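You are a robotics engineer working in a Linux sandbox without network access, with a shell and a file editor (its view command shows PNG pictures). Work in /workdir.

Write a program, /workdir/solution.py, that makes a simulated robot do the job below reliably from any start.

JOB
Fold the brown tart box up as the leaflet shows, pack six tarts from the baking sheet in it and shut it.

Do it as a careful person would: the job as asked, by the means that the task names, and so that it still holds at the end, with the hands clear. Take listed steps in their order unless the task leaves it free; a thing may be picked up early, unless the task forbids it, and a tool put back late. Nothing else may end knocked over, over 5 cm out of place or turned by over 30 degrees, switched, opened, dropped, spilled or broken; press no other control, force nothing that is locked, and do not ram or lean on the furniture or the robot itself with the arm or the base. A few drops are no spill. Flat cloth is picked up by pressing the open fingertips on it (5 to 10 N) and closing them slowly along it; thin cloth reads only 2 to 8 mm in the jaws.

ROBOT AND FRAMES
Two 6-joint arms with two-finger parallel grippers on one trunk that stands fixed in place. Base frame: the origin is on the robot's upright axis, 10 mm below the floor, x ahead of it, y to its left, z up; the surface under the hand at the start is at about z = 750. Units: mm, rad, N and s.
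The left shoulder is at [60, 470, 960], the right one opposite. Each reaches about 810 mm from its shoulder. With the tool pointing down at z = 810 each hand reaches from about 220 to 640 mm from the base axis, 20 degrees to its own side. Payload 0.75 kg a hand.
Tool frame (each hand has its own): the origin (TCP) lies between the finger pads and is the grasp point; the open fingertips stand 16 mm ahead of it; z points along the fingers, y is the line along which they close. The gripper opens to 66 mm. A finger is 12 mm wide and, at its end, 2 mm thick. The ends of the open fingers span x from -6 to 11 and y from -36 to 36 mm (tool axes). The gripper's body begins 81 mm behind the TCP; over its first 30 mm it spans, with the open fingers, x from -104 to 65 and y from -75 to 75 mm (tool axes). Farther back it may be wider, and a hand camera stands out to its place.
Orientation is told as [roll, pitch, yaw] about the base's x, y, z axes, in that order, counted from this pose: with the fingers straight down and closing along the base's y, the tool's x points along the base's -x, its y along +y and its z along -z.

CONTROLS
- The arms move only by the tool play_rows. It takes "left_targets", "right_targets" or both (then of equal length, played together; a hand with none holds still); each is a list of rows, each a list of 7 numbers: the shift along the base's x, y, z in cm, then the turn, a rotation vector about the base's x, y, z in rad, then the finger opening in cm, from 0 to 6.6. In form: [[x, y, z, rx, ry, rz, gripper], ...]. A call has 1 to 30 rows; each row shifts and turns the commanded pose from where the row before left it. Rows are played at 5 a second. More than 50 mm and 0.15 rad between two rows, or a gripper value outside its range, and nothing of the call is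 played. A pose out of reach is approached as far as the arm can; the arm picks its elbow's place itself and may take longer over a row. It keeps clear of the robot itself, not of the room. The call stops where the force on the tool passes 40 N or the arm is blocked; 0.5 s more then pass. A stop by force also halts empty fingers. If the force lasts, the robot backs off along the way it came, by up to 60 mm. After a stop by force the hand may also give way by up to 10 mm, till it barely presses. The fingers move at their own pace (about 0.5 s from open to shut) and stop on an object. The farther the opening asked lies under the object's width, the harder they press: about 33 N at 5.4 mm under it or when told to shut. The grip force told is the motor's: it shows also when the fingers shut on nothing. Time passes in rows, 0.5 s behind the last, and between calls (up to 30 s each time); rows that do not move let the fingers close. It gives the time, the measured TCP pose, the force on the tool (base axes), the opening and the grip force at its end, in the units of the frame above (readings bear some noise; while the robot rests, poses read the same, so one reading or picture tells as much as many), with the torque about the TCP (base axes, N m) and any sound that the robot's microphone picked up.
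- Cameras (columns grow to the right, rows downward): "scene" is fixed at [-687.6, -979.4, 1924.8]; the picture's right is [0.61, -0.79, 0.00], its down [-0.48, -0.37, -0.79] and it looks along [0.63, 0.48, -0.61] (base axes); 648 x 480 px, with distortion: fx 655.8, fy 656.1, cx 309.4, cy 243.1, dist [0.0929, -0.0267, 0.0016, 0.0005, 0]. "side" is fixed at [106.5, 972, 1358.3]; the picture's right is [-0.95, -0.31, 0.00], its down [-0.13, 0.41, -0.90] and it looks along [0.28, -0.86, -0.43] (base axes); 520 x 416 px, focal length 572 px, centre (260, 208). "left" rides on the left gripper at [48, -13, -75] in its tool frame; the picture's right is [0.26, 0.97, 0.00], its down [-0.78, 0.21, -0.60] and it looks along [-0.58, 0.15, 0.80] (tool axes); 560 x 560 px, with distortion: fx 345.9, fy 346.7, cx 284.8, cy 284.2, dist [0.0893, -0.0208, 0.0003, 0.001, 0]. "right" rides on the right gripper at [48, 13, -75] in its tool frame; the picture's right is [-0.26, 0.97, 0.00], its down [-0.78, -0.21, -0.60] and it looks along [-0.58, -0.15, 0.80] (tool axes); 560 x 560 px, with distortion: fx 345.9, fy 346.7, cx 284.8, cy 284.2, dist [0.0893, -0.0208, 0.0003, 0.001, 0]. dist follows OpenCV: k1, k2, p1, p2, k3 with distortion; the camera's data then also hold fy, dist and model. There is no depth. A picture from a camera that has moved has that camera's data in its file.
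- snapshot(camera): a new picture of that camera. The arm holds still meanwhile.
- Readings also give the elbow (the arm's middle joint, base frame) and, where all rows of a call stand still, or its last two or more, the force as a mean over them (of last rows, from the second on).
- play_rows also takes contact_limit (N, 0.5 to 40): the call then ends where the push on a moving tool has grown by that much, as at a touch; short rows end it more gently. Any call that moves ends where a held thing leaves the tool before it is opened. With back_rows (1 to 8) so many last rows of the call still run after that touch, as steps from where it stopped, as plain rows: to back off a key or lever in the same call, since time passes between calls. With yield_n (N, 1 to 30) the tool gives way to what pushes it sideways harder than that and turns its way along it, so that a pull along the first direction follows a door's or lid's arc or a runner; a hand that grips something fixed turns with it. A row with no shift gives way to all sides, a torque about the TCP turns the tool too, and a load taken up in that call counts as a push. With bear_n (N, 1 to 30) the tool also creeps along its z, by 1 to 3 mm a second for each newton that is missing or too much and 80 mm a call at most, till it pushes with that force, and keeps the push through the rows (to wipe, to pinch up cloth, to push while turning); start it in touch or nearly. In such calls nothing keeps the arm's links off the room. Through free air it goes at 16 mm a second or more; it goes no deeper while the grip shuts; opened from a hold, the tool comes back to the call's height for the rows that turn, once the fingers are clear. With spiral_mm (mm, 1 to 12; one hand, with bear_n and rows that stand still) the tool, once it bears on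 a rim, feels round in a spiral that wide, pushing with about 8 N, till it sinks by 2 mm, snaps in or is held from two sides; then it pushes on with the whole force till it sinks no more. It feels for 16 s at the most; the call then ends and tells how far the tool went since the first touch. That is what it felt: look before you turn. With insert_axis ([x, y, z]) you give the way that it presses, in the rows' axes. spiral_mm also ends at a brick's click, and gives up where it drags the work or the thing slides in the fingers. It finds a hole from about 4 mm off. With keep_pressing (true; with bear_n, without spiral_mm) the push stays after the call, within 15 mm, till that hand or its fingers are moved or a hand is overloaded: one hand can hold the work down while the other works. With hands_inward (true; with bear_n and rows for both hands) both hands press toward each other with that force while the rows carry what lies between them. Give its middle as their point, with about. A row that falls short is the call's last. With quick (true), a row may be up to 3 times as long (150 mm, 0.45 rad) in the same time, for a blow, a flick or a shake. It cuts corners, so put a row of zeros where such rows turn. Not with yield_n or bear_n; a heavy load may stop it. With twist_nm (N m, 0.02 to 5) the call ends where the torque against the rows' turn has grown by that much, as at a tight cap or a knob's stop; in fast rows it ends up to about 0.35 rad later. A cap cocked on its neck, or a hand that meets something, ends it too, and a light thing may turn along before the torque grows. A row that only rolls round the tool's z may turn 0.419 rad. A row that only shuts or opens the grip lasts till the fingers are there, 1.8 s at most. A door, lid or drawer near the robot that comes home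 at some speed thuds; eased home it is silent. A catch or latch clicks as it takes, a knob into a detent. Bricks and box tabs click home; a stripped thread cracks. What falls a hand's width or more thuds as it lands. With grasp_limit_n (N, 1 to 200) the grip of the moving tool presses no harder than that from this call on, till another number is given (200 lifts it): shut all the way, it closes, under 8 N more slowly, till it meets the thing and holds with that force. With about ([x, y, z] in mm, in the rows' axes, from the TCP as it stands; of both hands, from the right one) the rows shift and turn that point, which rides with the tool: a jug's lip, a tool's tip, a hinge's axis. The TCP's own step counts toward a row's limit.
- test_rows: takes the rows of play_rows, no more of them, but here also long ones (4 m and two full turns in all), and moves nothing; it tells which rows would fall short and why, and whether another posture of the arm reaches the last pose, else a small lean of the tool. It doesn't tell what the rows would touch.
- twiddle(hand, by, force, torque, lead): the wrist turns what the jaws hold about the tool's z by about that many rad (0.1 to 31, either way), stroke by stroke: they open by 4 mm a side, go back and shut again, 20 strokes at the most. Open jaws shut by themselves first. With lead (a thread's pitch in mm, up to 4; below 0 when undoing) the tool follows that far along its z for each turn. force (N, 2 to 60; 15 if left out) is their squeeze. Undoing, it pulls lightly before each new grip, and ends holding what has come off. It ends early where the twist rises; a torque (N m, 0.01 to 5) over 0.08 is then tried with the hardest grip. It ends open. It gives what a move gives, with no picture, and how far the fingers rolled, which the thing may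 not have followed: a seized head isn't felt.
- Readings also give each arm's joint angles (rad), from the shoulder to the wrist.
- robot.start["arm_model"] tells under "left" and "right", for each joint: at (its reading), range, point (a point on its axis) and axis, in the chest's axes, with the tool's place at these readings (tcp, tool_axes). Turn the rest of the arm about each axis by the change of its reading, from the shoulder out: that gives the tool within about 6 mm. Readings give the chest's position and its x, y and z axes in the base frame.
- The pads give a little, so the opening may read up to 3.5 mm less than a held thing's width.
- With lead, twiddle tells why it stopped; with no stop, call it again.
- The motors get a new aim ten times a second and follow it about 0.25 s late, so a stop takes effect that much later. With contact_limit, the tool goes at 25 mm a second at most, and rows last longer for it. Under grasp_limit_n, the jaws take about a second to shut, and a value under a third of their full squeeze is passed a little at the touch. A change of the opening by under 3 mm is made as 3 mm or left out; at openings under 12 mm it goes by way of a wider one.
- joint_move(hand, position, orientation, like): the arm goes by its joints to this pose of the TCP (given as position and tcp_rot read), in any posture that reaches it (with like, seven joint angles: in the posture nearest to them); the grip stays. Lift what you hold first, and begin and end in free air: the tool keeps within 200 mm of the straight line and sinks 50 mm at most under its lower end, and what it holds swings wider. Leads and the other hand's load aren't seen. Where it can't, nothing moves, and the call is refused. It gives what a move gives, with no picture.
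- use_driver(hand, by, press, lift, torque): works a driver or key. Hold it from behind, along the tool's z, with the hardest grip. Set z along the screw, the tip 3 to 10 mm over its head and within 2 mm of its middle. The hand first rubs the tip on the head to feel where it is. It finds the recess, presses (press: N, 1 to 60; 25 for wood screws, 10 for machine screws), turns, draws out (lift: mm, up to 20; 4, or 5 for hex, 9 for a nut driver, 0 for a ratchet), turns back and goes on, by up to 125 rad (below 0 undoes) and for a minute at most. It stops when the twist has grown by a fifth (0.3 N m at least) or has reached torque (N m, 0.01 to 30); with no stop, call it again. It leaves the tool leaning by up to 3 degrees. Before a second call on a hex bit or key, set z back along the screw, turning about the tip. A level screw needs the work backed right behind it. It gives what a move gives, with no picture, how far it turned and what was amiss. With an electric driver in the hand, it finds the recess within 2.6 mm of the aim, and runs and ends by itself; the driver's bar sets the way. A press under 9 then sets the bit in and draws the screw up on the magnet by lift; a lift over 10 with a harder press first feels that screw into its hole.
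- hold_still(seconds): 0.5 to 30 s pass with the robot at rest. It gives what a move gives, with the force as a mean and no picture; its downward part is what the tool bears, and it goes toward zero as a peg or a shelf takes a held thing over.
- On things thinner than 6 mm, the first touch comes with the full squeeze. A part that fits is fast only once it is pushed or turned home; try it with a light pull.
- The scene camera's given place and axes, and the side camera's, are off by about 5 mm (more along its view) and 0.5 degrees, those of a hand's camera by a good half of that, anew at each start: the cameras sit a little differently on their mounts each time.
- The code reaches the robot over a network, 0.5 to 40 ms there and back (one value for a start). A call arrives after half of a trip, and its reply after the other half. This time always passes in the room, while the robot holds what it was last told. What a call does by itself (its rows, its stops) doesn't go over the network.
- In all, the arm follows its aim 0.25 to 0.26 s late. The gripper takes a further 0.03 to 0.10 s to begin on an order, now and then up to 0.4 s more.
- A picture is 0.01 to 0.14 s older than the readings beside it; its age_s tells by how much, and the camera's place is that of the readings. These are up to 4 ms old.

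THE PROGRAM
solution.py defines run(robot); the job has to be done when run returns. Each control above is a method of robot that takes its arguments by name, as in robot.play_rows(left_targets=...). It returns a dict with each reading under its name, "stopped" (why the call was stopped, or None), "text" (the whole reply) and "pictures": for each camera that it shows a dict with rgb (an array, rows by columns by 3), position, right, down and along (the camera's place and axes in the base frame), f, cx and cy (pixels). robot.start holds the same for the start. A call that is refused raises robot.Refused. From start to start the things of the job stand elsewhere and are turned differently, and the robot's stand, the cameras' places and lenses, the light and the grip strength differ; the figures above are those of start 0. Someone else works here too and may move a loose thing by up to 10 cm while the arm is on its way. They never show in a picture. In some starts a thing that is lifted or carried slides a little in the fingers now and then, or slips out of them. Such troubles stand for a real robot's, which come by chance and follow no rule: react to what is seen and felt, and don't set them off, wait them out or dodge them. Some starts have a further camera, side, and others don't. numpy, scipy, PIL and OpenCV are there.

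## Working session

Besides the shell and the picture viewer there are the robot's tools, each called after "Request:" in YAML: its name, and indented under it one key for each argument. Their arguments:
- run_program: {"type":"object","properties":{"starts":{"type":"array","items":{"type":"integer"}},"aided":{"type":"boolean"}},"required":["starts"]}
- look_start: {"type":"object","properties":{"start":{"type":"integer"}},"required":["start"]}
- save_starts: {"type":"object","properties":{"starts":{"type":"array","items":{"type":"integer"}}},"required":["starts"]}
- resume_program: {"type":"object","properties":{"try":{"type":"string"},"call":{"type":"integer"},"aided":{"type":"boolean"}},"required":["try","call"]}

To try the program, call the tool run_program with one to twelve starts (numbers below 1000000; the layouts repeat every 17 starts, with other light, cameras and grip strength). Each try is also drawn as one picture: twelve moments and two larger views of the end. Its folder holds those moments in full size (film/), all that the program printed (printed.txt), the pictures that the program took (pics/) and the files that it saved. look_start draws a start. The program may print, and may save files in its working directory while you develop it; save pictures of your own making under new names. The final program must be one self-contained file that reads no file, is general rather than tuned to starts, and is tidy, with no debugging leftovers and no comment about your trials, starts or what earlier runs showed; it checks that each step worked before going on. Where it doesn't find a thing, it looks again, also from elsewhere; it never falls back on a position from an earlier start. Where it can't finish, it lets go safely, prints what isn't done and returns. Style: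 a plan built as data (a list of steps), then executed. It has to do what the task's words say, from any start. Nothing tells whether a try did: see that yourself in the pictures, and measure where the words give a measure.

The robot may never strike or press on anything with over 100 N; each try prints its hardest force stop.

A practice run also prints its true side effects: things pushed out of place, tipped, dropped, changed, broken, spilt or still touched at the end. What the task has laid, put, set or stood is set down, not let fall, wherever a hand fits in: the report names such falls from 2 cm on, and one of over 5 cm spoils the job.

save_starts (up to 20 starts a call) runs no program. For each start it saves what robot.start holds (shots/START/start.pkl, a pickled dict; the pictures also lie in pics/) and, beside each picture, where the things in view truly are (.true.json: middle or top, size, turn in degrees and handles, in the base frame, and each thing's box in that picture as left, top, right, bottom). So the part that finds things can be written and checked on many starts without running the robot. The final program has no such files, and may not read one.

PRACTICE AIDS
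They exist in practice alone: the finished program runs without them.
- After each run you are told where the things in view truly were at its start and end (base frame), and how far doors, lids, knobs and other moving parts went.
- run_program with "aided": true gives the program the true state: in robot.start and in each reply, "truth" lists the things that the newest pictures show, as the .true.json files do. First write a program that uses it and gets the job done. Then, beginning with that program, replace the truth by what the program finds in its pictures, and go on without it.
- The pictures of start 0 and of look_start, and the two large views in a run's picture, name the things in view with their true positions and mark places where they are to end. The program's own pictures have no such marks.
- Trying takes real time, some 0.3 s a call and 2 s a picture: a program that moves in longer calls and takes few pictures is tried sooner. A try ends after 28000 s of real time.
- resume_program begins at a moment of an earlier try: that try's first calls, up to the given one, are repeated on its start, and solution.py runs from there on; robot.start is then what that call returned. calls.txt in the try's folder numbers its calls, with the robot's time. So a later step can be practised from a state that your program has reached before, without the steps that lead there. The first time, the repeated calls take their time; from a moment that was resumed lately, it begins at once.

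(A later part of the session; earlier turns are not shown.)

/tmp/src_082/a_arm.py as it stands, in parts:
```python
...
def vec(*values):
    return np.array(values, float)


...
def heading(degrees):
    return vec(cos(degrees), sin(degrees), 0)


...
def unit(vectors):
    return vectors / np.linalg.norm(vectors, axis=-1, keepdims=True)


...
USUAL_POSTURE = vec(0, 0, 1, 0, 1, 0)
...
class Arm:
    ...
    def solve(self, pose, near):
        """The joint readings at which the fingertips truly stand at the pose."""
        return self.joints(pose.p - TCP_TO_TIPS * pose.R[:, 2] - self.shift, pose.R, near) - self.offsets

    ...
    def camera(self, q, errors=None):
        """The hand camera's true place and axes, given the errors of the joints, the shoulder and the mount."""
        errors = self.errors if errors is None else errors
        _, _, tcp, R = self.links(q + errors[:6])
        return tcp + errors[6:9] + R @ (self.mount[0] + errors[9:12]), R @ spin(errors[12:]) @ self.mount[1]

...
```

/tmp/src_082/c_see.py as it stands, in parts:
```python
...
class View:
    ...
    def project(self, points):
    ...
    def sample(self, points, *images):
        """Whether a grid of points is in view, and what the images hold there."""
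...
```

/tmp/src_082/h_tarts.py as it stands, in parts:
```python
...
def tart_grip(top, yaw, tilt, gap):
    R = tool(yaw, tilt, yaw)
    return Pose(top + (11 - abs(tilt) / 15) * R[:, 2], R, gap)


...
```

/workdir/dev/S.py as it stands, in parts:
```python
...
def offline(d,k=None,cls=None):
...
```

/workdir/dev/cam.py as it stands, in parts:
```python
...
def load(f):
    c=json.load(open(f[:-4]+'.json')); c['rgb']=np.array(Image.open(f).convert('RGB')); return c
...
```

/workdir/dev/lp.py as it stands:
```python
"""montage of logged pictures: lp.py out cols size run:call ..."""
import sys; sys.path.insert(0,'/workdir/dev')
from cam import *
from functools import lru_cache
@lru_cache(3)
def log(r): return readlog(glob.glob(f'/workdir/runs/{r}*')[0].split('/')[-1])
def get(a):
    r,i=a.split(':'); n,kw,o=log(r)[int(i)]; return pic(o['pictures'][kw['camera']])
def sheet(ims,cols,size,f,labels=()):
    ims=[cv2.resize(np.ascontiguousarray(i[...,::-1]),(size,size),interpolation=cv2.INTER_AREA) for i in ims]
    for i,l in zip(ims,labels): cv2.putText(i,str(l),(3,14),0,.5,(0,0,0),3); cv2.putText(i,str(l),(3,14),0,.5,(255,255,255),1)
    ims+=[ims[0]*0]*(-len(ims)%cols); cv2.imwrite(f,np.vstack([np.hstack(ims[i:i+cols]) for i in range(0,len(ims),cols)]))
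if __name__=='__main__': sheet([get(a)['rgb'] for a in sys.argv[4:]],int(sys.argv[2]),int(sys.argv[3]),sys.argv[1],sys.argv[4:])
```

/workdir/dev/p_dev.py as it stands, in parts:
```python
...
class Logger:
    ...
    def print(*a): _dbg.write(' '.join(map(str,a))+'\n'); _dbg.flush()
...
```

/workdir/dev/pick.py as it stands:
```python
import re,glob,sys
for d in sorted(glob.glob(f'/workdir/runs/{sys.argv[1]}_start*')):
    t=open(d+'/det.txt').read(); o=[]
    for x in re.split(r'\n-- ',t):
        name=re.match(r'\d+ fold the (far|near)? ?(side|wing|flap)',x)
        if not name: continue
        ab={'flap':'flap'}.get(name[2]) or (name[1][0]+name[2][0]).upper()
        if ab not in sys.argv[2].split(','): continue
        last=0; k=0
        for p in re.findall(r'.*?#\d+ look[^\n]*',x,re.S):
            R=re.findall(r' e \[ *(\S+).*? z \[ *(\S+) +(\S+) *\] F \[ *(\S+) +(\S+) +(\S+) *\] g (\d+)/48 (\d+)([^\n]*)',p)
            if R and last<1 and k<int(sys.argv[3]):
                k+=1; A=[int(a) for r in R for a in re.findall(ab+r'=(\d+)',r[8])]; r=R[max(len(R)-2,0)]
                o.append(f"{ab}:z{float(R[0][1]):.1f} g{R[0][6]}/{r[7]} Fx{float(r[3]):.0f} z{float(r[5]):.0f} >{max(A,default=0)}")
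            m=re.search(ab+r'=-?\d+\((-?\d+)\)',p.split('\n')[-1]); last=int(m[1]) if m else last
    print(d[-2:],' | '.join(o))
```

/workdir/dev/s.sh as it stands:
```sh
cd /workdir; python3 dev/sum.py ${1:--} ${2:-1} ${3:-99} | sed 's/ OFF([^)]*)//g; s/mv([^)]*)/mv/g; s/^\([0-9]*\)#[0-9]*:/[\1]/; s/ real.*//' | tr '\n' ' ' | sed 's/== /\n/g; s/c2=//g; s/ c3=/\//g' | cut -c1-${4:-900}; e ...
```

```bash
cd /workdir && python3 dev/pick.py 088 NW,FW,NS,FS,flap 3 | head -3; cat src/h_tarts.py
```

```text
28 
29 
30 


# ---------------------------------------------------------------- the tarts

TART_RADIUS, TART_TOP, TART_GRIP, BOX_HEIGHT, CARRYING_HEIGHT = 27.0, 25.0, 3.0, 55.0, 64.0
SLOTS = np.array([(x, y, TART_TOP - 2) for y in (-34, 26) for x in (59, -59, 0)])


def likeness_to_tart(view, grid, cell, in_box):
    """How clearly, on most sides, the picture shows a tart round each point of the grid: in the box by its bright rim,
    elsewhere by being more orange than its surroundings."""
    red, green, blue = cv2.split(view.rgb)
    ridges = cv2.dilate(cv2.morphologyEx(np.log(green + 20), cv2.MORPH_TOPHAT, np.ones((7, 7))), np.ones((3, 3)))
    seen, orange, ridges = view.sample(grid, (red - blue) / (red + blue + 60), ridges)
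    seen = cv2.erode(np.float32(seen & (unit(view.eye - grid)[..., 2] > 0.5)), np.ones((5, 5)))
    orange = cv2.GaussianBlur(orange, (0, 0), 1.2 / cell)

    def rings(image, *radii):
        return np.array([[cv2.warpAffine(image, np.c_[np.eye(2), -radius / cell * heading(way)[:2]], image.shape[::-1])
                          for way in np.arange(0, 360, 22.5)] for radius in radii])

    sides = np.where(in_box, 0.6 * (rings(ridges, 22.5, 25).max(0) - rings(ridges, 12, 15).mean(0)),
                     rings(orange, 18.5, 21.5).max(0) - rings(orange, 27, 31).min(0))
    in_view = rings(seen, 18, 31).min(0) > 0.99
    return np.where(in_view.sum(0) >= 13, np.sort(np.where(in_view, sides, 1), 0)[1:7].mean(0), np.nan)


def tarts_in(views, box, centre, span, cell=2.0):
    """The middles of the tarts' tops that the pictures show round the centre, the clearest first."""
    steps = np.arange(-span, span + 1, cell)
    grid = vec(*centre[:2], box.origin[2] + TART_TOP) + np.stack(np.meshgrid(steps, steps, 0, indexing="ij"), -1)[:, :, 0]
    local = box.local(grid)
    in_box, on_card = within_walls(local) > 16, (np.abs(local + 110 * Y) < (125, 215, 100)).all(-1)
    maps = np.reshape([likeness_to_tart(view, grid, cell, in_box) for view in views], (-1, *in_box.shape))
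    likeness, tarts = np.nansum(maps, 0) / np.maximum(np.isfinite(maps).sum(0), 1) * (in_box | ~on_card), []
    SCORES.clear()  # DEV
    while likeness.max() > 0.065:
        peak = grid[np.unravel_index(likeness.argmax(), likeness.shape)]
        near = np.linalg.norm(grid - peak, axis=-1) < 40
        tarts.append(np.average(grid[near], 0, np.maximum(likeness[near] - 0.7 * likeness.max(), 0)))
        SCORES.append(likeness.max())  # DEV
        likeness[near] = 0
    return np.reshape(tarts, (-1, 3))
SCORES = []  # DEV


def tart_grip(top, yaw, tilt, gap):
    R = tool(yaw, tilt, yaw)
    return Pose(top + (11 - abs(tilt) / 15) * R[:, 2], R, gap)


def within_walls(points):
    """How far points in the box's frame lie inside its walls."""
    return np.minimum(105 - np.abs(points[..., 0]), 75 - np.abs(points[..., 1] + 1.5))


def packing_and_shutting(angles, tilt):
    """The moves that decide where the box has to stand, if the hand may lean so far to reach its back row."""
    grips = [tart_grip(slot, -60 if slot[0] >= 0 else -85, tilt if slot[1] < 0 else tilt - 16, 60) for slot in SLOTS]
    return [Move("left", [pose]) for grip in grips for pose in (grip, grip.up(CARRYING_HEIGHT))] + shut_lid(angles)


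class Packer(Folder):
    """Finds the tarts and sets them in the box with the left hand."""

    def bring_near(self):
        """Put the box as near to the left hand as there is room for."""
        for tilt in (22, 28, 34, 40):
            with contextlib.suppress(Failed):
                self.prepare(lambda angles: packing_and_shutting(angles, tilt))
                return self.park(self.right)
        raise Failed("the left hand cannot reach into the box")

    def view_of(self, target, side):
        """A picture of the spot from a little to one side, or None if the left hand cannot get there."""
        way = target - self.left.shoulder
        yaw = np.degrees(np.arctan2(way[1], way[0])) + 15 * side
        poses = [aimed(target + 190 * Z - short * heading(yaw) + 40 * side * heading(yaw - 90), target, yaw)
                 for short in range(50, 300, 30)]
        return next(self.views_from(self.left, [pose for pose in poses if self.comfortable(self.left, pose)][:2]), None)

    def views_of_box(self):
        return list(filter(None, [self.view_of(self.slots()[1], -1), self.view_of(self.box.origin, 1)]))

    def packed_tarts(self, set_down):
        """The tarts in the box; one that was set down there and is not made out is taken to be at its slot."""
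        views = self.views_of_box()
        if not self.glance(self.left, {}):
            self.look({})
            self.bring_near()
            views = self.views_of_box()
        tarts = tarts_in(views, self.box, self.box.origin, 150)
        tarts = tarts[within_walls(self.box.local(tarts)) > 0]
        self.report_tarts(tarts)  # DEV
        slots = self.slots()[sorted(set_down)]
        unseen = slots[cdist(slots, tarts).min(1, initial=1000) > 35]
        return np.r_[tarts, unseen[:max(len(set_down) - len(tarts), 0)]]

    def loose_tarts(self, tried):
        """The tarts outside the box: look at the sheet, and farther round till one is seen that has not been tried."""
        sheet = self.room.grid[self.room.from_sheet < 0].mean(0)
        between, views = (sheet + self.box.origin) / 2, []
        for targets in ([sheet] * 2, [sheet + 110 * heading(way) for way in (-90, 0, 90, 180)],
                        [between + 170 * heading(way) for way in (0, 180)]):
            views += filter(None, map(self.view_of, targets, itertools.cycle((-1, 1))))
            tarts = tarts_in(views, self.box, between, 400)
            tarts = tarts[np.minimum(self.room.at(self.room.from_edge, tarts), self.room.at(self.room.from_leaflet, tarts)) > 12]
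            dbg('  loose', len(tarts), *[f'{x*100:.0f}' for x in SCORES])  # DEV
            if (cdist(tarts, tried) > 15).all(1).any():
                break
        return tarts

    def slots(self):
        return self.box.origin + SLOTS @ turn(Z, self.box.yaw).T

    def fit_of(self, grip, others):
        """How much room, up to 5 mm, the left hand has in this grip on a tart."""
        try:
            postures = [self.left.solve(pose, USUAL_POSTURE) for pose in (grip, grip.up(CARRYING_HEIGHT))]
        except Unreachable:
            return -1000
        points = grip.p + np.r_[HAND_BODY, finger(grip.gap, 1, step=4), finger(grip.gap, -1, step=4)] @ grip.R.T
        local = self.box.local(points)
        walls = within_walls(local) if within_walls(self.box.local(grip.p)) > 0 else -10 - within_walls(local)
        beside = cdist(points[:, :2], others[:, :2]).min(1, initial=1000) - TART_RADIUS
        return min(5, *[self.left.ease(q) / 4 for q in postures], self.clearance(self.left, postures[0], grip.gap, 0),
                   np.maximum(walls, local[:, 2] - BOX_HEIGHT).min() + 5, np.maximum(beside, local[:, 2] - TART_TOP).min())

    def grips(self, tart, slot, others):
        """The hand's yaw at the tart and at the slot, and the tilt that it keeps on the way."""
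        options = []
        for tilt in range(-6, 43, 3):
            fits, yaws = zip(*[max((self.fit_of(tart_grip(top, yaw, tilt, gap), others) - abs(yaw + 50) / 100, yaw)
                                   for yaw in range(-140, 41, 10)) for top, gap in ((tart, 66), (slot, 61))])
            options.append((min(fits) - abs(tilt) / 10, *yaws, tilt))
        fit, *angles = max(options)
        dbg('  grips', tart[:2].round(), round(fit), angles)  # DEV
        if fit < -8:
            raise Unreachable
        return angles

    def lower(self, pose, move):
        """Bring the hand down to the pose, making up for what it is off on the way."""
        move(pose.up(26), 7)
        move(pose.moved(np.clip(self.left.goal.p - self.left.tips().p, -6, 6)), 4)

    def carry(self, pose, speed):
        """Move the tart in the jaws; a stop ends that only if the tart is gone or the stop comes again."""
        for _ in range(3):
            with contextlib.suppress(Stopped):
                self.left.goal = replace(self.left.goal, gap=0)
                self.glide(self.left, replace(pose, gap=0), speed=speed, holding=True, grasp_limit_n=TART_GRIP)
                if self.left.gap > TART_RADIUS:
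                    return
            if self.left.gap < TART_RADIUS:
                break
        raise Stopped("the tart cannot be carried on")

    def transfer(self, tart, slot, others):
        """Take a tart, after a look from close by, and set it down at the slot."""
        arm, (first_yaw, last_yaw, tilt) = self.left, self.grips(tart, slot, others)
        self.travel(arm, tart_grip(tart, first_yaw, tilt, 66).back(75 - tilt / 3).up(0.7 * tilt))
        seen = [each for each in tarts_in([self.picture(arm)], self.box, tart, 70, 1) if np.linalg.norm(each - tart) < 20]
        if not seen:
            raise Stopped("the tart is not where it was")
        tart = seen[0]
        self.lower(tart_grip(tart, first_yaw, tilt, 66), lambda pose, speed: self.glide(arm, pose, speed=speed))
        held = (tart - arm.tips().p) @ arm.goal.R * (1, 0, 1)
        self.carry(arm.goal, 40)
        self.take(self.robot.hold_still(seconds=1))
        dbg('  held', tart[:2].round(), held.round(), 'gap', arm.gap, arm.grip, f'{SCORES[-1]:.2f}')  # DEV
        self.empty, way = False, []
        for top, yaw in zip(np.linspace(tart, slot, 40), np.linspace(first_yaw, last_yaw, 40)):
            R = tool(yaw, tilt, yaw)
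            way.append(Pose(top - R @ held, R, 0))
        outside = [pose for pose in way if within_walls(self.box.local(pose.p)) < -50][-1:]
        for pose in (way[0].up(32), *[pose.up(height) for pose in outside for height in (32, CARRYING_HEIGHT)]):
            self.carry(pose, 12)
        if not outside:
            self.carry(way[0].up(CARRYING_HEIGHT), 12)
        self.carry(way[-1].up(CARRYING_HEIGHT), 12)
        self.lower(way[-1], self.carry)
        dbg('  set', self.box.local(arm.tips().p + arm.tips().R @ held).round(), 'gap', arm.gap, arm.grip)  # DEV
        free = replace(arm.goal, gap=min(arm.gap + 10, 66))
        self.glide(arm, free, free, speed=40)
        self.glide(arm, free.up(20), free.up(CARRYING_HEIGHT), speed=6)

    def pack(self):
        """Set tarts in the free slots, those that lie astray in the box first, till all six are in their places."""
        self.bring_near()
        set_down, tried = set(), np.empty((0, 3))
        for _ in range(18):
            tarts = self.packed_tarts(set_down)
            waiting = np.flatnonzero((cdist(tarts, self.slots()).min(1) > 16) & (cdist(tarts, tried) > 10).all(1))
            if not len(waiting):
                if len(tarts) >= len(SLOTS):
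                    return
                loose = self.loose_tarts(tried)
                waiting, tarts = np.argsort((cdist(loose, tried) < 15).sum(1), kind="stable"), np.r_[loose, tarts]
            for number in waiting[:1]:
                others, tried = np.delete(tarts, number, 0), np.r_[tried, tarts[[number]]]
                space = cdist(self.slots(), others).min(1, initial=2 * TART_RADIUS - 6)
                try:
                    if space.max() > 2 * TART_RADIUS - 14:
                        self.transfer(tarts[number], self.slots()[space.argmax()], others)
                        set_down.add(space.argmax())
                except (Stopped, Unreachable) as why:
                    dbg('  !! tart:', repr(why))  # DEV
                    self.back_off()
        raise Failed("not all six tarts are seen in the box")
```

```bash
cd /workdir && for s in 28 30; do echo == $s; sed -n '/^-- 19/,/^-- 20/p' runs/088_start$s/det.txt | grep -v '^   #' | cut -c1-230; done
```

```text
== 28
-- 19 pack six tarts #1313 t=2115
  place -1001 -> 16 [328. -60.] -4 True
  glance [0.2 0.5] -0.1 47/49 off [ 1. -1.] -0
#1328 look [325. -59.] -4 510/560 off [ 1. -1.] -1 c2=90(80) c3=90(99)
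  glance [ 0.1 -1.8] 0.2 240/262 off [ 1. -3.] -1
#1337 tarts 0
   in | 18 | true 
  loose 5 27 21 20 20 18
  grips [380. 100.] 3 [-40, -50, 24]
  held [376. 101.] [-0. -0. -9.] gap 41.0 1.9 0.22
  set [ 60. -35.  24.] gap 41.0 2.2
  glance [-0.3 -0.5] 0.1 241/263 off [ 1. -3.] -1
#1366 tarts 1
   in [ 63. -39.] | 19 10 | true (64,-39,13)
  loose 4 21 21 20 18
  grips [409. 181.] 3 [-50, -130, 9]
  held [408. 181.] [ -0.   0. -12.] gap 41.0 2.4 0.27
  set [-58. -32.  22.] gap 41.0 2.6
  glance [-0.1  0.4] 0.0 241/263 off [ 1. -3.] -1
#1395 tarts 2
   in [-58. -32.] [ 63. -39.] | 19 17 8 7 | true (64,-39,13) (-58,-33,13)
  loose 3 20 20 18
  grips [509. 234.] 3 [-50, -40, 21]
  !! tart: Stopped('the tart cannot be carried on')
  glance [0.2 0. ] -0.0 238/261 off [ 1. -3.] -1
#1417 tarts 2
   in [-58. -32.] [ 63. -39.] | 18 18 10 7 | true (64,-39,13) (-58,-33,13)
  loose 3 19 18 15
  grips [438. 261.] 3 [-50, -40, 21]
  held [438. 261.] [  1.   0. -10.] gap 42.4 1.6 0.25
  set [ -0. -34.  22.] gap 42.4 1.5
  glance [-0.3  0. ] 0.0 239/262 off [ 1. -3.] -1
#1446 tarts 3
   in [-58. -32.] [  1. -33.] [ 63. -38.] | 22 17 15 9 7 | true (64,-39,13) (-58,-33,13) (1,-34,13)
  loose 2 18 17
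  grips [479. 155.] 3 [-50, -60, 6]
  held [480. 155.] [ -1.   0. -10.] gap 41.2 2.0 0.28
  set [59. 26. 22.] gap 41.2 1.4
  glance [0.2 0.1] -0.0 237/262 off [ 1. -3.] -1
#1475 tarts 4
   in [-57. -31.] [60. 24.] [  1. -33.] [ 63. -38.] | 20 20 16 15 9 7 | true (64,-39,13) (-58,-33,13) (1,-34,13) (61,24,13)
  loose 1 16
  loose 2 18 15
  grips [449.  74.] 4 [-50, -50, -3]
  held [451.  74.] [  1.   0. -11.] gap 41.6 1.5 0.28
  set [-59.  26.  22.] gap 41.6 1.5
  glance [-0.1 -0.1] 0.1 238/263 off [ 1. -3.] -1
#1516 tarts 5
   in [-57. -32.] [60. 24.] [  1. -33.] [-58.  26.] [ 62. -38.] | 19 16 15 15 9 7 | true (64,-39,13) (-58,-33,13) (1,-34,13) (61,24,13) (-57,26,13)
  loose 1 15
  loose 1 15
  loose 2 15 9
  grips [262. -89.] 2 [-140, -50, 6]
  !! tart: Stopped('the tart is not where it was')
  glance [ 0.1 -0.2] -0.1 242/263 off [ 1. -3.] -1
#1552 tarts 5
   in [-58. -32.] [60. 24.] [-58.  26.] [  1. -33.] [ 63. -38.] | 19 16 14 14 8 7 | true (64,-39,13) (-58,-33,13) (1,-34,13) (61,24,13) (-57,26,13)
  loose 1 15
  loose 1 15
  loose 2 15 8
  grips [506. 229.] 3 [-50, -50, -3]
  held [507. 228.] [ -3.  -0. -15.] gap 40.8 2.2 0.25
  set [ 1. 27. 23.] gap 41.2 2.1
  glance [-0.1  0.2] -0.0 239/262 off [ 1. -3.] -1
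#1599 tarts 6
   in [-57. -32.] [-58.  26.] [60. 24.] [  1. -34.] [-2. 28.] [ 63. -39.] | 20 20 16 15 14 10 7 | true (64,-39,13) (-58,-33,13) (-0,28,12) (1,-34,13) (61,24,13) (-57,26,13)
-- 20 shut the lid #1599 t=2540
== 30
-- 19 pack six tarts #1406 t=2260
  place -1001 -> 24 [360. -30.] 0 True
  glance [-0.9 -1.3] -0.3 54/67 off [2. 2.] -0
#1421 look [358. -31.] -1 626/711 off [3. 3.] 0 c2=90(80) c3=90(100)
  glance [-0.5 -2.2] 0.2 230/238 off [3. 1.] 1
#1430 tarts 0
   in | | true 
  loose 6 28 27 26 22 20 16
  grips [493. 292.] 3 [-50, -50, 21]
  held [492. 295.] [  0.   0. -10.] gap 46.8 2.1 0.26
  set [ 58. -34.  24.] gap 46.8 2.2
  glance [-0.1 -0.2] 0.1 228/239 off [2. 1.] 1
#1459 tarts 1
   in [ 57. -35.] | 12 | true (59,-35,14)
  loose 5 26 26 24 20 18
  grips [409. 301.] 3 [-50, -130, 9]
  held [408. 302.] [  2.  -0. -10.] gap 43.4 3.7 0.34
  set [-59. -34.  23.] gap 43.7 4.1
  glance [-0.1  0.1] 0.0 235/245 off [2. 1.] 1
#1488 tarts 2
   in [-60. -32.] [ 57. -35.] | 16 11 | true (59,-35,14) (-60,-35,14)
  loose 4 26 24 20 20
  grips [401. 225.] 3 [-50, -40, 15]
  held [400. 226.] [  1.  -0. -10.] gap 46.5 1.2 0.32
  set [ -0. -34.  24.] gap 46.5 2.0
  glance [ 0.1 -0.1] 0.0 233/243 off [2. 1.] 1
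#1517 tarts 3
   in [-60. -32.] [ -0. -32.] [ 57. -35.] | 22 16 11 | true (59,-35,14) (-60,-35,14) (1,-34,14)
  loose 3 24 20 19
  grips [485. 217.] 3 [-50, -50, 6]
  held [486. 217.] [  0.  -0. -10.] gap 46.8 1.6 0.36
  set [60. 26. 24.] gap 46.8 2.2
  glance [0.  0.1] -0.0 231/240 off [2. 1.] 1
#1546 tarts 4
   in [-61. -31.] [57. 27.] [ -1. -32.] [ 57. -35.] | 22 17 15 11 | true (59,-35,14) (-60,-35,14) (1,-34,14) (58,27,14)
  loose 2 21 13
  grips [478. 144.] 3 [-50, -50, -3]
  held [479. 140.] [ -1.   0. -11.] gap 46.8 1.7 0.37
  set [-58.  27.  23.] gap 46.8 1.5
  glance [-0.7  0.1] 0.1 231/242 off [3. 1.] 1
#1575 tarts 5
   in [-60. -32.] [58. 27.] [ -0. -33.] [-58.  27.] [ 57. -35.] | 23 17 15 14 10 | true (60,-35,14) (-60,-35,14) (1,-34,14) (59,27,14) (-58,26,14)
  loose 1 17
  grips [387. 149.] 1 [-50, -40, 0]
  !! tart: Stopped('the tart cannot be carried on')
  glance [-0.   0.2] -0.0 231/242 off [3. 1.] 1
#1597 tarts 5
   in [58. 27.] [-60. -32.] [ -1. -32.] [-58.  27.] [ 57. -35.] | 17 16 16 14 12 | true (60,-35,14) (-60,-35,14) (1,-34,14) (59,27,14) (-58,26,14)
  loose 1 21
  loose 1 25 13
  loose 3 25 8 7 7
  grips [292. -62.] 0 [40, 40, -3]
  held [297. -67.] [  0.  -0. -11.] gap 44.8 2.6 0.14
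  set [ 0. 28. 22.] gap 44.5 3.7
  glance [-1.1  2.4] 0.5 231/243 off [3. 0.] 0
#1643 tarts 5
   in [ 1. 28.] [58. 26.] [-58.  27.] [ -0. -33.] [ 57. -36.] | 19 18 16 15 11 | true (59,-37,14) (1,27,14) (0,-35,14) (59,26,14) (-58,26,14)
-- 20 shut the lid #1643 t=2621
```

```bash
cd /workdir && cat > dev/t28.py <<'EOF'
import pickle,sys,numpy as np
np.set_printoptions(precision=1,suppress=True,linewidth=200)
f=open(f'/workdir/runs/{sys.argv[1]}/log.pkl','rb'); a,b=int(sys.argv[2]),int(sys.argv[3]); n=0
near=np.array([float(x) for x in sys.argv[4].split(',')])
while True:
    try: name,kw,e=pickle.load(f)
    except EOFError: break
    if a<=n<=b:
        T=[(np.round(t['centre']).astype(int).tolist(),t.get('tilt')) for t in e.get('truth',[]) if t['name']=='tart' and np.linalg.norm(np.array(t['centre'][:2])-near)<float(sys.argv[5])]
        print(n,name,len(kw.get('left_targets',[])),e.get('clock'),np.array(e.get('left_position',0)),'F',np.array(e.get('left_ft_force',0)),'g',e.get('left_finger_gap'),e.get('left_gripper_force'),e.get('stopped') or '',T)
    n+=1
    if n>b: break
EOF
python3 dev/t28.py 088_start28 1398 1415 506,235 50; python3 dev/t28.py 088_start30 1578 1592 420,146 70; cat runs/088_start28/printed.txt | head; ls runs/088_start28 | head -5
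```

```text
1398 snapshot 0 None 0 F 0 g None None  [([506, 239, 759], 0)]
1399 play_rows 9 2250.5 [380.5 158.5 952. ] F [ 0.2  0.1 -3.1] g 66.0 0.1  [([506, 239, 759], 0)]
1400 hold_still 0 2251.5 [380.6 158.6 952. ] F [-0.7  1.3 -2.9] g 66.0 0.0  [([506, 239, 759], 0)]
1401 snapshot 0 None 0 F 0 g None None  [([506, 239, 759], 0)]
1402 play_rows 11 2255.2 [490.6 259.8 854.5] F [ 9.  -3.  -2.7] g 66.0 0.1  [([506, 239, 759], 0)]
1403 hold_still 0 2256.2 [490.6 259.7 854.4] F [ 8.1 -4.  -2.9] g 66.0 0.0  [([506, 239, 759], 0)]
1404 snapshot 0 None 0 F 0 g None None  [([506, 239, 759], 0)]
1405 play_rows 9 2258.6 [505.8 242.5 802.2] F [-6.1  2.3  3.1] g 66.0 0.0  [([484, 218, 759], 0)]
1406 play_rows 7 2260.6 [508.7 242.5 782. ] F [ 0.   0.1 10.7] g 66.0 0.1  [([486, 217, 757], 0)]
1407 play_rows 1 2266.6 [507.6 240.  780.7] F [-2.3 -0.8 10.1] g 0.0 1.8  [([507, 234, 756], 0)]
1408 play_rows 19 2271.0 [497.2 252.4 951.5] F [ 1.4 -0.5 -5. ] g 39.8 0.0  [([505, 233, 758], 0)]
1409 joint_move 0 2271.8 [493.8 253.6 955. ] F [-4.7  2.5 -2.7] g 39.8 0.1  [([505, 233, 758], 0)]
1410 play_rows 11 2274.6 [300.3   2.5 975.1] F [-6.8  9.8 -3.6] g 65.8 0.0  [([505, 233, 758], 0)]
1411 hold_still 0 2275.6 [300.3   2.5 975. ] F [-5.9  9.4 -3. ] g 65.8 0.0  [([505, 233, 758], 0)]
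1412 snapshot 0 None 0 F 0 g None None  [([505, 233, 758], 0)]
1413 play_rows 9 2278.1 [240.4 -19.1 952.4] F [  3.9 -13.1  -0.2] g 65.8 0.0  [([505, 233, 758], 0)]
1414 hold_still 0 2279.1 [240.5 -19.1 952.5] F [  3.8 -13.7   0.5] g 65.8 0.1  [([505, 233, 758], 0)]
1415 snapshot 0 None 0 F 0 g None None  [([505, 233, 758], 0)]
1578 snapshot 0 None 0 F 0 g None None  [([391, 146, 745], 0)]
1579 play_rows 10 2528.1 [380.7 198.  940.2] F [ 1.8 -1.5 -2. ] g 65.8 0.0  [([391, 146, 745], 0)]
1580 hold_still 0 2529.1 [380.7 198.  940.2] F [ 2.2 -2.9 -1. ] g 65.8 0.1  [([391, 146, 745], 0)]
1581 snapshot 0 None 0 F 0 g None None  [([391, 146, 745], 0)]
1582 play_rows 6 2531.8 [383.5 152.  839.8] F [ 0.3 -1.2  3.2] g 65.8 0.1  [([391, 146, 745], 0)]
1583 hold_still 0 2532.8 [383.5 152.  839.4] F [ 0.  -0.4  3.8] g 65.8 0.0  [([391, 146, 745], 0)]
1584 snapshot 0 None 0 F 0 g None None  [([391, 146, 745], 0)]
1585 play_rows 8 2534.9 [390.7 148.9 791.4] F [-1.7  1.   3.7] g 65.8 0.0  [([471, 147, 745], 0)]
1586 play_rows 8 2537.1 [389.5 150.9 762.4] F [ 1.4 -2.6  2.6] g 65.8 0.1  [([471, 147, 745], 0)]
1587 play_rows 1 2541.8 [389.6 153.  760.1] F [ 1.5 -1.3  2.7] g 0.0 7.8  [([471, 147, 745], 0)]
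1588 play_rows 19 2546.1 [388.1 152.1 939.6] F [-0.7 -0.4 -5.5] g 40.3 0.0  [([471, 147, 745], 0)]
1589 joint_move 0 2546.9 [385.5 154.1 945. ] F [-5.8  4.4 -1.8] g 40.3 0.0  [([471, 147, 745], 0)]
1590 play_rows 6 2548.6 [325.6  23.5 961.6] F [-7.7 10.3 -3.6] g 66.1 0.0  [([471, 147, 745], 0)]
1591 hold_still 0 2549.6 [325.5  23.3 961.7] F [-7.6 10.7 -3.2] g 66.1 0.1  [([471, 147, 745], 0)]
1592 snapshot 0 None 0 F 0 g None None  [([471, 147, 745], 0)]
calls.txt
dbg.txt
det.txt
film
film.png
```

```bash
cd /workdir && grep -c '!! tart' runs/08[28]_start*/dbg.txt | grep -v ':0'; sed -i 's#g (\\d+)/48 (\\d+)#g (\\d+)/(?:48|35|44) (\\d+)#' dev/pick.py; python3 dev/pick.py 088 NW,FW,NS,FS,flap 3 | sed -E 's/ g[0-9]+\/[0-9]+ Fx-?[0-9]+ z[0-9]+//g'; sh dev/s.sh 088 1 20 1500 | sed -E 's/-?[0-9]+\((-?[0-9]+)\)/\1/g; s/ (FFE|NFE|FBE|NBE)=[0-9]+//g; s/(FS|NS|FW|NW|flap|c1|c3)=//g' | cut -c1-700
```

```text
runs/082_start30/dbg.txt:1
runs/088_start28/dbg.txt:2
runs/088_start30/dbg.txt:1
runs/088_start66/dbg.txt:1
28 FS:z0.7 >21 | NS:z0.6 >21 | FW:z0.7 >23 | NW:z0.5 >22 | flap:z0.0 >20
29 FS:z0.4 >24 | NS:z0.5 >20 | FW:z0.4 >30 | NW:z0.5 >43 | flap:z0.5 >42
30 FS:z0.7 >24 | NS:z0.6 >22 | FW:z0.1 >27 | NW:z0.7 >23 | flap:z0.4 >20
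42 FS:z-0.2 >20 | NS:z1.0 >22 | FW:z-0.2 >43 | NW:z0.7 >45 | flap:z0.4 >41
48 FS:z0.6 >18 | NS:z0.9 >20 | FW:z0.5 >32 | NW:z0.5 >43 | flap:z0.7 >42
54 FS:z-0.4 >12 | FS:z0.2 >22 | NS:z0.5 >22 | FW:z0.5 >26 | flap:z-0.1 >22
55 FS:z0.9 >20 | NS:z0.4 >24 | FW:z0.4 >23 | NW:z-0.2 >18 | flap:z0.5 >24
56 FS:z0.6 >22 | NS:z0.9 >20 | FW:z-0.3 >32 | NW:z0.5 >44 | flap:z0.8 >42
57 FS:z0.8 >21 | NS:z0.5 >23 | FW:z0.5 >24 | flap:z0.4 >22
58 FS:z0.9 >12 | FS:z0.2 >24 | NS:z1.4 >12 | NS:z0.6 >25 | FW:z0.1 >26 | NW:z0.8 >19 | flap:z0.1 >26
59 FS:z0.2 >23 | NS:z0.2 >21 | FW:z0.2 >24 | flap:z0.5 >39
66 FS:z-0.1 >23 | NS:z0.2 >21 | FW:z0.3 >23 | NW:z0.3 >22 | flap:z0.6 >17

088_start28 [1] 6; 20; 43; 82;  [2] mv 0; 5; 19; 40; 77; 87;  [3] mv FFE=-1;;  [4] 74 32/447;;  [5];  [6] mv NBE=-15;;  [7]/10;/27;/80;  [8] 16; mv 15; 36;  [9] 88;  [10] 83;  [11] mv 33 2/80; #859 heard: click, click 90 80/99;  [12]  [13] mv 0; 7; 34; 91;  [14] mv 0; 6; 37; 94;  [15] 5; 23; 53;  [16] mv;;  [17];  [18] mv c4=0; c4=28;  [19] mv ; T0 T1 T2 TART:the tart cannot be carried on') T2 T3 T4 T5 TART:the tart is not where it was') T5 T6  [20] c4=88 lid=94 86; end #1630 t=2623 
088_start29 [1] mv 0; 8; 28; 55; #211!45N BACK 79 FFE=-6 7/284; 79; 89;  [2] mv -0; 5; 20; mv 20; 40; mv 40; 71; 85;  [3];  [4];  [5];  [6];  [7] mv/0;/6;/6;/17;/39;/80;  [8] 15; 31;  [9] 85;  [10] 89;  [11] mv 27 2/80; 48 1/80; #997 heard: click, click 90 81/98;  [12]  [13] mv 0; 10; 39; 93;  [14] 21; 88;  [15] 20; 54;  [16];  [17];  [18] mv c4=0; c4=28;  [19] mv ; T0 T1 T2 T3 T4 T5 T6  [20] c4=88 lid=94 86 88; end #1601 t=2606 
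088_start30 [1] mv 0; 7; 20; 37; 78; 87;  [2] mv 0; 7; 28; 56; mv 56; 78; 88;  [3];  [4];  [5];  [6];  [7] mv/0;/0;/0;/18;/46; #716!43N BACK/50;/86;  [8] 16; 32; 50;  [9] 89;  [10] 87;  [11] mv 48 1/82; #939 heard: click, click 90 80/99;  [12]  [13] mv 0; 10; 34; 90;  [14] mv 0; 7; 38; 92;  [15] 4; 23; 42; 55;  [16];  [17];  [18] mv c4=-0; c4=22;  [19] mv ; T0 T1 T2 T3 T4 T5 TART:the tart cannot be carried on') T5 T5  [20] c4=88 lid=93 86; end #1676 t=2710 
088_start42 [1] mv 0; 4; #207!40N BACK 9; mv 9; 28; 55; 83;  [2] mv 0; 7; 28; 56; 85;  [3];  [4];  [5];  [6];  [7]/0;/15;/35;/78;  [8] 13; 24; 44;  [9] 86;  [10] 83;  [11] mv 42 2/78; #829 heard: click, click 90 82/97;  [12]  [13] mv 0; 21; 52; 99;  [14] mv 0; #985!42N BACK 0; 21; 94;  [15] 19; 53;  [16] mv;;  [17];  [18] mv c4=0; c4=27;  [19] stay(-1001) mv ; mv ; stay(-8) mv ; T0 T1 T2 T3 T4 T5 T6  [20] mv c4=25 lid=-1 53; c4=88 lid=94 86; end #1545 t=2593 
088_start48 [1] 3; 17; 37; mv 37; 81; 90;  [2] mv 0; 4; 18; mv 18; 41; mv 41; 81;  [3];  [4] 77 31/412;;  [5];  [6];  [7]/11;/28;/82;  [8] 16; 34;  [9] 82;  [10] 89;  [11] #834 heard: click, click 90 81/98;  [12]  [13] mv 0; 12; 43; 95;  [14] mv 0; #992!40N BACK 0; 20; #1073!40N BACK 40; 92;  [15] 20; 44; 57;  [16] mv;;  [17];  [18] mv c4=0; c4=27;  [19] mv ; T0 T1 T2 T3 T4 T5 T7 T6  [20] c4=88 lid=93 86; end #1546 t=2553 
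088_start54 [1] mv 0; 0; 6; 20; 42; 84;  [2] mv 0; 6; 26; 51; mv 51; 82;  [3] mv FFE=-8;;  [4] mv NFE=-1;;  [5];  [6];  [7] mv/-0;/17;/35;/81;  [8] 5; mv 6; 22; 33;  [9] mv 71; 83;  [10] 84;  [11] mv 32 2/81; #873 heard: click, click 90 80/99;  [12]  [13] mv 0; 10; 38; 95;  [14] mv BACK('the hand is held up') 1; 21; #1082!40N BACK 37; 88;  [15] 7; 24; mv 24; 53;  [16] mv;;  [17];  [18] mv c4=0; c4=24;  [19] mv ; T0 T1 T2 T2 T4 T5 T5  [20] c4=88 lid=93 87; end #1584 t=2552 
088_start55 [1] 4; 18; 40; 79; 88;  [2] mv 0; 7; stay(4) 29; mv 29; 57; 87;  [3] mv FFE=-13;;  [4] mv NFE=-18; 74 NBE=-4 49/471;;  [5] mv FBE=-17;;  [6] mv NBE=-12;;  [7] mv/0;/5;/23;/43; mv/43;/82;  [8] 15; mv 15; 30; 46;  [9] 88;  [10] 88;  [11] mv 46 2/83; #929 heard: click, click 90 80/99;  [12]  [13] mv 0; 7; 35; 35; 93;  [14] mv 0; 3; 21; 21; 91;  [15] 8; 40;  [16] mv 40; 40; 40;  [17] mv;;  [18] c4=26; c4=26;  [19] mv ; T0 T1 T2 T3 T4 T5 T6  [20] c4=88 lid=94 86 90; end #1667 t=2841 
088_start56 [1] mv 0; 6; 22; 44; 79; 88;  [2] mv 0; 4; 19; 39; mv 39; 81; 91 NFE=-30;  [3] NFE=-30;  [4] 77 NBE=-21 74/593;;  [5];  [6];  [7] mv/0;/14;/30;/78;  [8] 15; 25; 44;  [9] 90;  [10]/79 88;  [11] mv 41 2/78; #897 heard: click, click 90 80/99;  [12]  [13] mv 0; 12; 38; 93;  [14] 21; 86; 102;  [15] 20; 50;  [16]; mv;;  [17];  [18] mv c4=-0; c4=22;  [19] mv ; T0 T1 T2 T3 T4 T5 T6  [20] c4=88 lid=93 87 101; end #1567 t=2584 
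088_start57 [1] 5; #199!40N BACK 20; 46; mv 45; 84;  [2] mv 0; 6; mv 6; 24; 44; mv 43; 84;  [3] mv FFE=-5;;  [4] mv NFE=-8;;  [5];  [6] mv NBE=-8;;  [7]/17;/34;/80;  [8] mv 0; 5; 19; mv 19; 36;  [9] 85;  [10] 85;  [11] mv 32 1/80; #910 heard: click, click 90 81/98;  [12]  [13] mv 0; 7; 26 0; 89;  [14] mv 89 1; 89 21; 55; 99;  [15] 6; 24; 57;  [16] mv;;  [17];  [18] c4=29;  [19] mv ; T0 T1 T2 T2 T3 T4 T5  [20] c4=88 lid=93 86; end #1655 t=2646 
088_start58 [1] mv 0; 0; 7; 27; 78; 88;  [2] mv 0; 0; 6; 21; 45; mv 45; 89 NBE=-23;  [3] mv FFE=-16;;  [4] mv NFE=-23;;  [5];  [6] mv NBE=-17;;  [7]/5;/18;/43; mv/42;/84;  [8] 16; 34;  [9] 90;  [10] 88;  [11] mv 28 2/84; #959 heard: click, click 90 80/99;  [12]  [13] mv 0; 9; 38; 93;  [14] mv 0; 4; 25; 87; 100;  [15] 9; 40; 57;  [16] mv;;  [17];  [18] c4=24;  [19] mv ; T0 T1 T2 T3 T4 T5 T6  [20] c4=88 lid=94 86; end #1670 t=2694 
088_start59 [1] mv 0; 7; 22; mv 22; 43; 80; 88;  [2] 5; 21; 45; 86;  [3];  [4] 88 9/491;; mv;;  [5];  [6] mv;;  [7]/3;/18;/36;/80;  [8] 14; mv 14; 32;  [9] 87;  [10] 89;  [11] mv 30 2/80; gl0/122 BACK('the box has moved') 48 1/80; mv 47 1/80; #988 heard: click, click 90 81/98;  [12]  [13] mv 0; 8; 37; 93;  [14] mv 1; 21; 55; 96;  [15] 18; 55;  [16] mv;;  [17] 55;  [18] mv c4=-0; c4=27;  [19] stay(-1001) mv ; mv ; ; stay(-2) T0 T1 T2 T3 T4 T5 T6  [20] mv c4=25 lid=-1 55; c4=88 lid=93 87; end #1699 t=2830 
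088_start66 [1] 7; 20; 43; mv 42; 82;  [2] mv 0; 6; 22; 42; mv 42; 78; 87;  [3];  [4];  [5];  [6];  [7] mv/0;/0;/6;/21;/47;/85;  [8] 16; 29; 48;  [9] 88;  [10] 83;  [11] mv 45 1/83; #880 heard: click, click 90 80/99;  [12]  [13] mv 0; 7; 25; 91;  [14] mv 0; 6; 33; 86; 100;  [15] 2; 19; mv 19; 54;  [16];  [17];  [18] mv c4=0; c4=27;  [19] mv ; T0 T1 T2 TART:the tart cannot be carried on') T2 T3 T4 T5 T6  [20] c4=88 lid=94 85; end #1667 t=2675 
```

```bash
cd /workdir && sed -n 1,110p src/c_see.py
```

```text
# ---------------------------------------------------------------- seeing

def finger(gap, side, length=72, step=12):
    """Corners of one finger, a wedge, in tool axes from the point between the fingertips."""
    return np.array([(x * (6 + 0.33 * s), side * (gap / 2 + y), -s) for s in np.arange(0, length + 1, step)
                     for x in (-1, 1) for y in (0.1 * s, 2.5 + 0.38 * s)])


def rim_samples(step=4.0):
    """Points along the faces' outlines: the face's number, the point, the outline's direction there."""
    samples = []
    for number, panel in enumerate(PANELS.values()):
        for a, b in zip(np.array(panel.outline), np.roll(panel.outline, -1, 0)):
            samples += [(number, *(a + unit(b - a) * d), 0, *unit(b - a), 0)
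                        for d in np.arange(2.5, np.linalg.norm(b - a) - 2, step)]
    samples = np.array(samples)
    samples[(samples[:, 2] > 186) & (abs(abs(samples[:, 1]) - TAB_MIDDLE) < TAB_WIDTH / 2), 2] += CARD
    return samples[:, 0].astype(int), samples[:, 1:4], samples[:, 4:]


def hangs_on(name, other):
    return name == other or bool(PANELS[name].parent) and hangs_on(PANELS[name].parent, other)


TAB_MIDDLE, TAB_WIDTH = 58.7, 33.5
RIM_FACE, RIM_POINT, RIM_DIRECTION = rim_samples()
CREASES = list(PANELS)[1:]
MOVED_BY = np.array([[hangs_on(name, crease) for crease in CREASES] for name in PANELS])


@dataclass
class Edges:
    """Outline points in view: their face, whether the picture has an edge there, how many pixels out it lies, and
    how that changes with a shift and a turn of the box and with each crease."""
    face: np.ndarray
    found: np.ndarray
    offset: np.ndarray
    slope: np.ndarray
    trust: np.ndarray
    points: np.ndarray = None  # DEV

    def weights(self, scale):
        return self.found * self.trust / (1 + (self.offset / scale) ** 2) ** 2

    def agreeing(self, tolerance=1.5):
        return self.found & (np.abs(self.offset) < tolerance)


class View:
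    """A picture of a hand camera."""

    def __init__(self, picture, arm):
        self.lens, self.arm = picture, arm
        R = camera_axes(picture) @ arm.mount[1].T
        self.q = arm.joints(picture["position"] - R @ arm.mount[0], R, arm.q)
        self.rgb = cv2.GaussianBlur(np.asarray(picture["rgb"], np.float32), (0, 0), 0.8)
        self.warmth, self.brightness = self.rgb @ np.float32([1, -0.7, -0.3]), self.rgb.mean(2)
        self.hidden = np.zeros(self.warmth.shape, np.float32)
        self.eye, self.axes = arm.mount
        for side in (-1, 1):
            hull = cv2.convexHull(self.project(finger(arm.gap, side) + TCP_TO_TIPS * Z).astype(np.int32))
            cv2.fillConvexPoly(self.hidden, hull, 1)
            cv2.polylines(self.hidden, [hull], True, 1, 40)
        self.eye, self.axes = arm.camera(self.q)

    def project(self, points):
        seen = (points - self.eye) @ self.axes
        x, y = np.clip(np.moveaxis(seen[..., :2], -1, 0) / np.maximum(seen[..., 2], 1), -3, 3)
        k1, k2, p1, p2, _ = self.lens["dist"]
        r2 = np.minimum(x * x + y * y, 2)
        radial = 1 + k1 * r2 + k2 * r2 ** 2
        return np.stack([self.lens["cx"] + self.lens["f"] * (x * radial + 2 * p1 * x * y + p2 * (r2 + 2 * x * x)),
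                         self.lens["cy"] + self.lens["fy"] * (y * radial + p1 * (r2 + 2 * y * y) + 2 * p2 * x * y)], -1)

    def sample(self, points, *images):
        """Whether a grid of points is in view, and what the images hold there."""
        pixels = self.project(points).astype(np.float32)
        hidden, *values = [cv2.remap(image, pixels, None, cv2.INTER_LINEAR, borderValue=1)
                           for image in (self.hidden, *images)]
        share = np.clip((ROBOT_DECK - points[..., 2]) / (self.eye[2] - points[..., 2]), 0, 1)
        past_deck = points[..., 0] + share * np.minimum(self.eye[0] - points[..., 0], 0) > ROBOT_FRONT - 10
        return ((hidden == 0) & past_deck, *values)

    def edges(self, box, reach):
        """Look for the box's outline up to `reach` pixels from where it should be."""
        frames = box.frames()
        R, t = (np.array(part)[RIM_FACE] for part in zip(*frames.values()))
        points, along = (R @ RIM_POINT[..., None])[..., 0] + t, (R @ RIM_DIRECTION[..., None])[..., 0]
        across = unit(np.cross(along, points - self.eye))
        across *= np.sign((across * np.cross(along, R[:, :, 2])).sum(1))[:, None]
        points += CARD * R[:, :, 2] * ((across * R[:, :, 2]).sum(1) > 0)[:, None]
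        behind = np.minimum(*(box.card_behind(self.eye, points + out * across) for out in (2.5, 6)))
        use = (behind > 6) & self.sample(points[None])[0][0]
        use[0] = True
        face, points, across, free = RIM_FACE[use], points[use], across[use], np.isinf(behind[use])
        pixel = 1 / np.maximum(np.linalg.norm(self.project(points + across) - self.project(points), axis=1), 0.1)
        steps = np.arange(-reach - 2, reach + 2.1, 0.5)
        seen, warmth, brightness = self.sample(points[:, None] + (pixel[:, None] * steps)[..., None] * across[:, None],
                                               self.warmth, self.brightness)
        strength = np.where(free[:, None], (warmth[:, :-6] - warmth[:, 6:]) / 10,
                            np.abs(np.log((brightness[:, 1:-5] + 20) / (brightness[:, 5:-1] + 20))) / 0.06)
        steps, strength = steps[4:-4], strength * (seen[:, :-6] & seen[:, 6:])
        peaks = strength[:, 1:-1] * (strength[:, 1:-1] >= np.maximum(1, np.maximum(strength[:, :-2], strength[:, 2:])))
        best = (peaks * (1 - 0.4 * (steps / reach) ** 2)).argmax(1)
        before, peak, after = np.take_along_axis(strength, best[:, None] + [0, 1, 2], 1).T
        offset = steps[best] + 0.25 * np.clip((after - before) / np.maximum(2 * peak - before - after, 1e-6), -1, 1)
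        trust = np.where(free, 1, 0.4) * np.clip(brightness.max(1) / 60, 0, 1) ** 2
        pivots, hinges = box.hinges(frames)
```

```bash
cd /workdir && cat dev/S.py | head -40
```

```text
"""loads src/*.py into this module for offline tests"""
import sys,glob,time; sys.path.insert(0,'/workdir/dev')
for _f in sorted(glob.glob('/workdir/src/[a-y]_*.py')): exec(compile(open(_f).read(),_f,'exec'))
from lp import *
np.set_printoptions(precision=2,suppress=True,linewidth=200)
def short(n):
    if not n.startswith('brown'): return n
    return n[15:].replace('left','far').replace('right','near').replace('lid ','') or 'floor'
def abbr(k): return {'front wall':'c1','wall top':'c2','inner wall':'c3','back wall':'c4'}.get(k) or (''.join(w[0] for w in k.split()).upper() if ' ' in k else k)
def true_box(T,z):
    b=T['floor']; box=Box(vec(*b['centre'][:2],z),b['yaw']%360-180)
    for k in PANELS: box.angles[k]=T.get(k,{}).get('now',0.0)
    return box
def draw(v,box,reach=2.5):
    im=np.ascontiguousarray(v.lens['rgb']).copy(); im[v.hidden>0]=im[v.hidden>0]*.7+(0,0,70)
    for c in box.corners().values():
        P=np.concatenate([np.linspace(a,b,8) for a,b in zip(c,np.roll(c,-1,0))]); cv2.polylines(im,[(v.project(P)*16).astype(np.int32)],True,(255,0,255),1,cv2.LINE_AA,4)
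    return im
def views_of(d,upto=None):
    L=readlog(d); st=L[0][2]; arms={h:Arm(h) for h in HANDS}; V=[]; T={}
    for h,a in arms.items(): a.read(st); a.find_mount(st['pictures'][h])
    for i,(n,kw,o) in enumerate(L[:upto]):
        for t in o.get('truth',[]): T[short(t['name'])]=t
        if n!='snapshot':
            for a in arms.values(): a.read(o)
        elif i>4 and kw['camera'] in HANDS: a=arms[kw['camera']]; v=View(pic(o['pictures'][a.name]),a); v.i=i; v.T=dict(T); v.truth=o.get('truth',[]); V.append(v)
    return arms,V
def surveyed(d):
    """arms, views, box of a run's survey (cached calibration)"""
    arms,V=views_of(d,75); V=V[:27]; f=f'/tmp/cal_{d}.pkl'
    try: E,o,y=pickle.load(open(f,'rb')); box=Box(o,y)
    except Exception:
        T=V[0].T; box=true_box(T,T['floor']['foot_top_z'][0]); S_=[]
        for v in V:
            if g:=sight_blank(v,box): S_.append(g); box,m=calibrate(arms,box,S_)
        for r in (12,4): box,m=calibrate(arms,box,[g for v in V if (g:=sight_blank(v,box,r))])
        E={h:a.errors for h,a in arms.items()}; pickle.dump((E,box.origin,box.yaw),open(f,'wb'))
    for h in HANDS: arms[h].errors[:]=E[h]
    for v in V: v.eye,v.axes=v.arm.camera(v.q)
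    return arms,V,box
```

```bash
cd /workdir/dev && sed -n 40,70p S.py; python3 - <<'EOF'
from S import *
m=offline('088_start28',19)
m=m[0] if isinstance(m,tuple) else m
v=m.first_views['left']; arm=m.left
tart=vec(450,200,m.room.level+25)
for tilt in (-6,0,12,24,36):
  for up in (16,20,26,32,40):
    pose=tart_grip(tart,-50,tilt,66).up(up); q=arm.solve(pose,USUAL_POSTURE); v.eye,v.axes=arm.camera(q)
    P=np.array([[tart+r*heading(w) for w in np.arange(0,360,22.5)] for r in (15,18,31,34)])
    s=v.sample(P)[0]; print(tilt,up,s.all(0).sum(),round(unit(v.eye-tart)[2],2),v.project(tart).round(),end=' | ')
  print()
EOF
```

```text
    return arms,V,box
SURVEYS=['057_start6']+[f'058_start{s}' for s in (2,4,8,9,10,13,15,16)]
def dbg(*a): print(*a)
class FakeRobot:
    Refused=KeyError
    def __init__(s,d): s.start={'text':'',**readlog(d)[0][2]}; s.n=0; s.truth={}
    def snapshot(s,camera): return {'pictures':{camera:pic(s.start['pictures'][camera])}}
    def joint_move(s,**k): return s.start
def offline(d,k=None,cls=None):
    m=(cls or Packer)(FakeRobot(d))
    if k is None:
        arms,V,m.box=surveyed(d); m.room=Room(m.box.origin[2]); _,m.room.from_leaflet,m.room.from_sheet,m.room.from_edge=pickle.load(open(f'/tmp/room_{d}.pkl','rb'))
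        for h in HANDS: m.arms[h].errors[:]=arms[h].errors
    else:
        S=pickle.load(open(f'/workdir/runs/{d}/state{k}.pkl','rb')); m.S=S
        m.box=Box(*S['box']); m.room=Room(S['room']['level']); vars(m.room).update({a:np.float32(b) if a[:4]=='from' else b for a,b in S['room'].items()})
        for h,a in m.arms.items(): a.errors[:],a.lag,a.lag_covariance=S['arms'][h]
    for a in m.arms.values(): a.q=a.solve(Pose(vec(300,-400*a.side,m.room.level+260),tool(20*a.side),66),USUAL_POSTURE)
    return m
-6 16 13 0.93 [272. 222.] | -6 20 14 0.94 [272. 218.] | -6 26 14 0.94 [272. 212.] | -6 32 14 0.95 [272. 206.] | -6 40 14 0.96 [272. 199.] | 
0 16 14 0.9 [273. 218.] | 0 20 14 0.9 [273. 212.] | 0 26 14 0.91 [274. 205.] | 0 32 14 0.92 [274. 197.] | 0 40 14 0.93 [274. 188.] | 
12 16 14 0.81 [276. 208.] | 12 20 14 0.82 [277. 200.] | 12 26 14 0.84 [278. 189.] | 12 32 15 0.85 [279. 179.] | 12 40 15 0.87 [280. 166.] | 
24 16 14 0.69 [278. 198.] | 24 20 14 0.71 [280. 189.] | 24 26 15 0.73 [282. 174.] | 24 32 15 0.75 [284. 161.] | 24 40 16 0.78 [286. 144.] | 
36 16 14 0.54 [281. 190.] | 36 20 15 0.57 [283. 179.] | 36 26 16 0.6 [286. 161.] | 36 32 16 0.63 [288. 145.] | 36 40 16 0.67 [292. 123.] | 
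```

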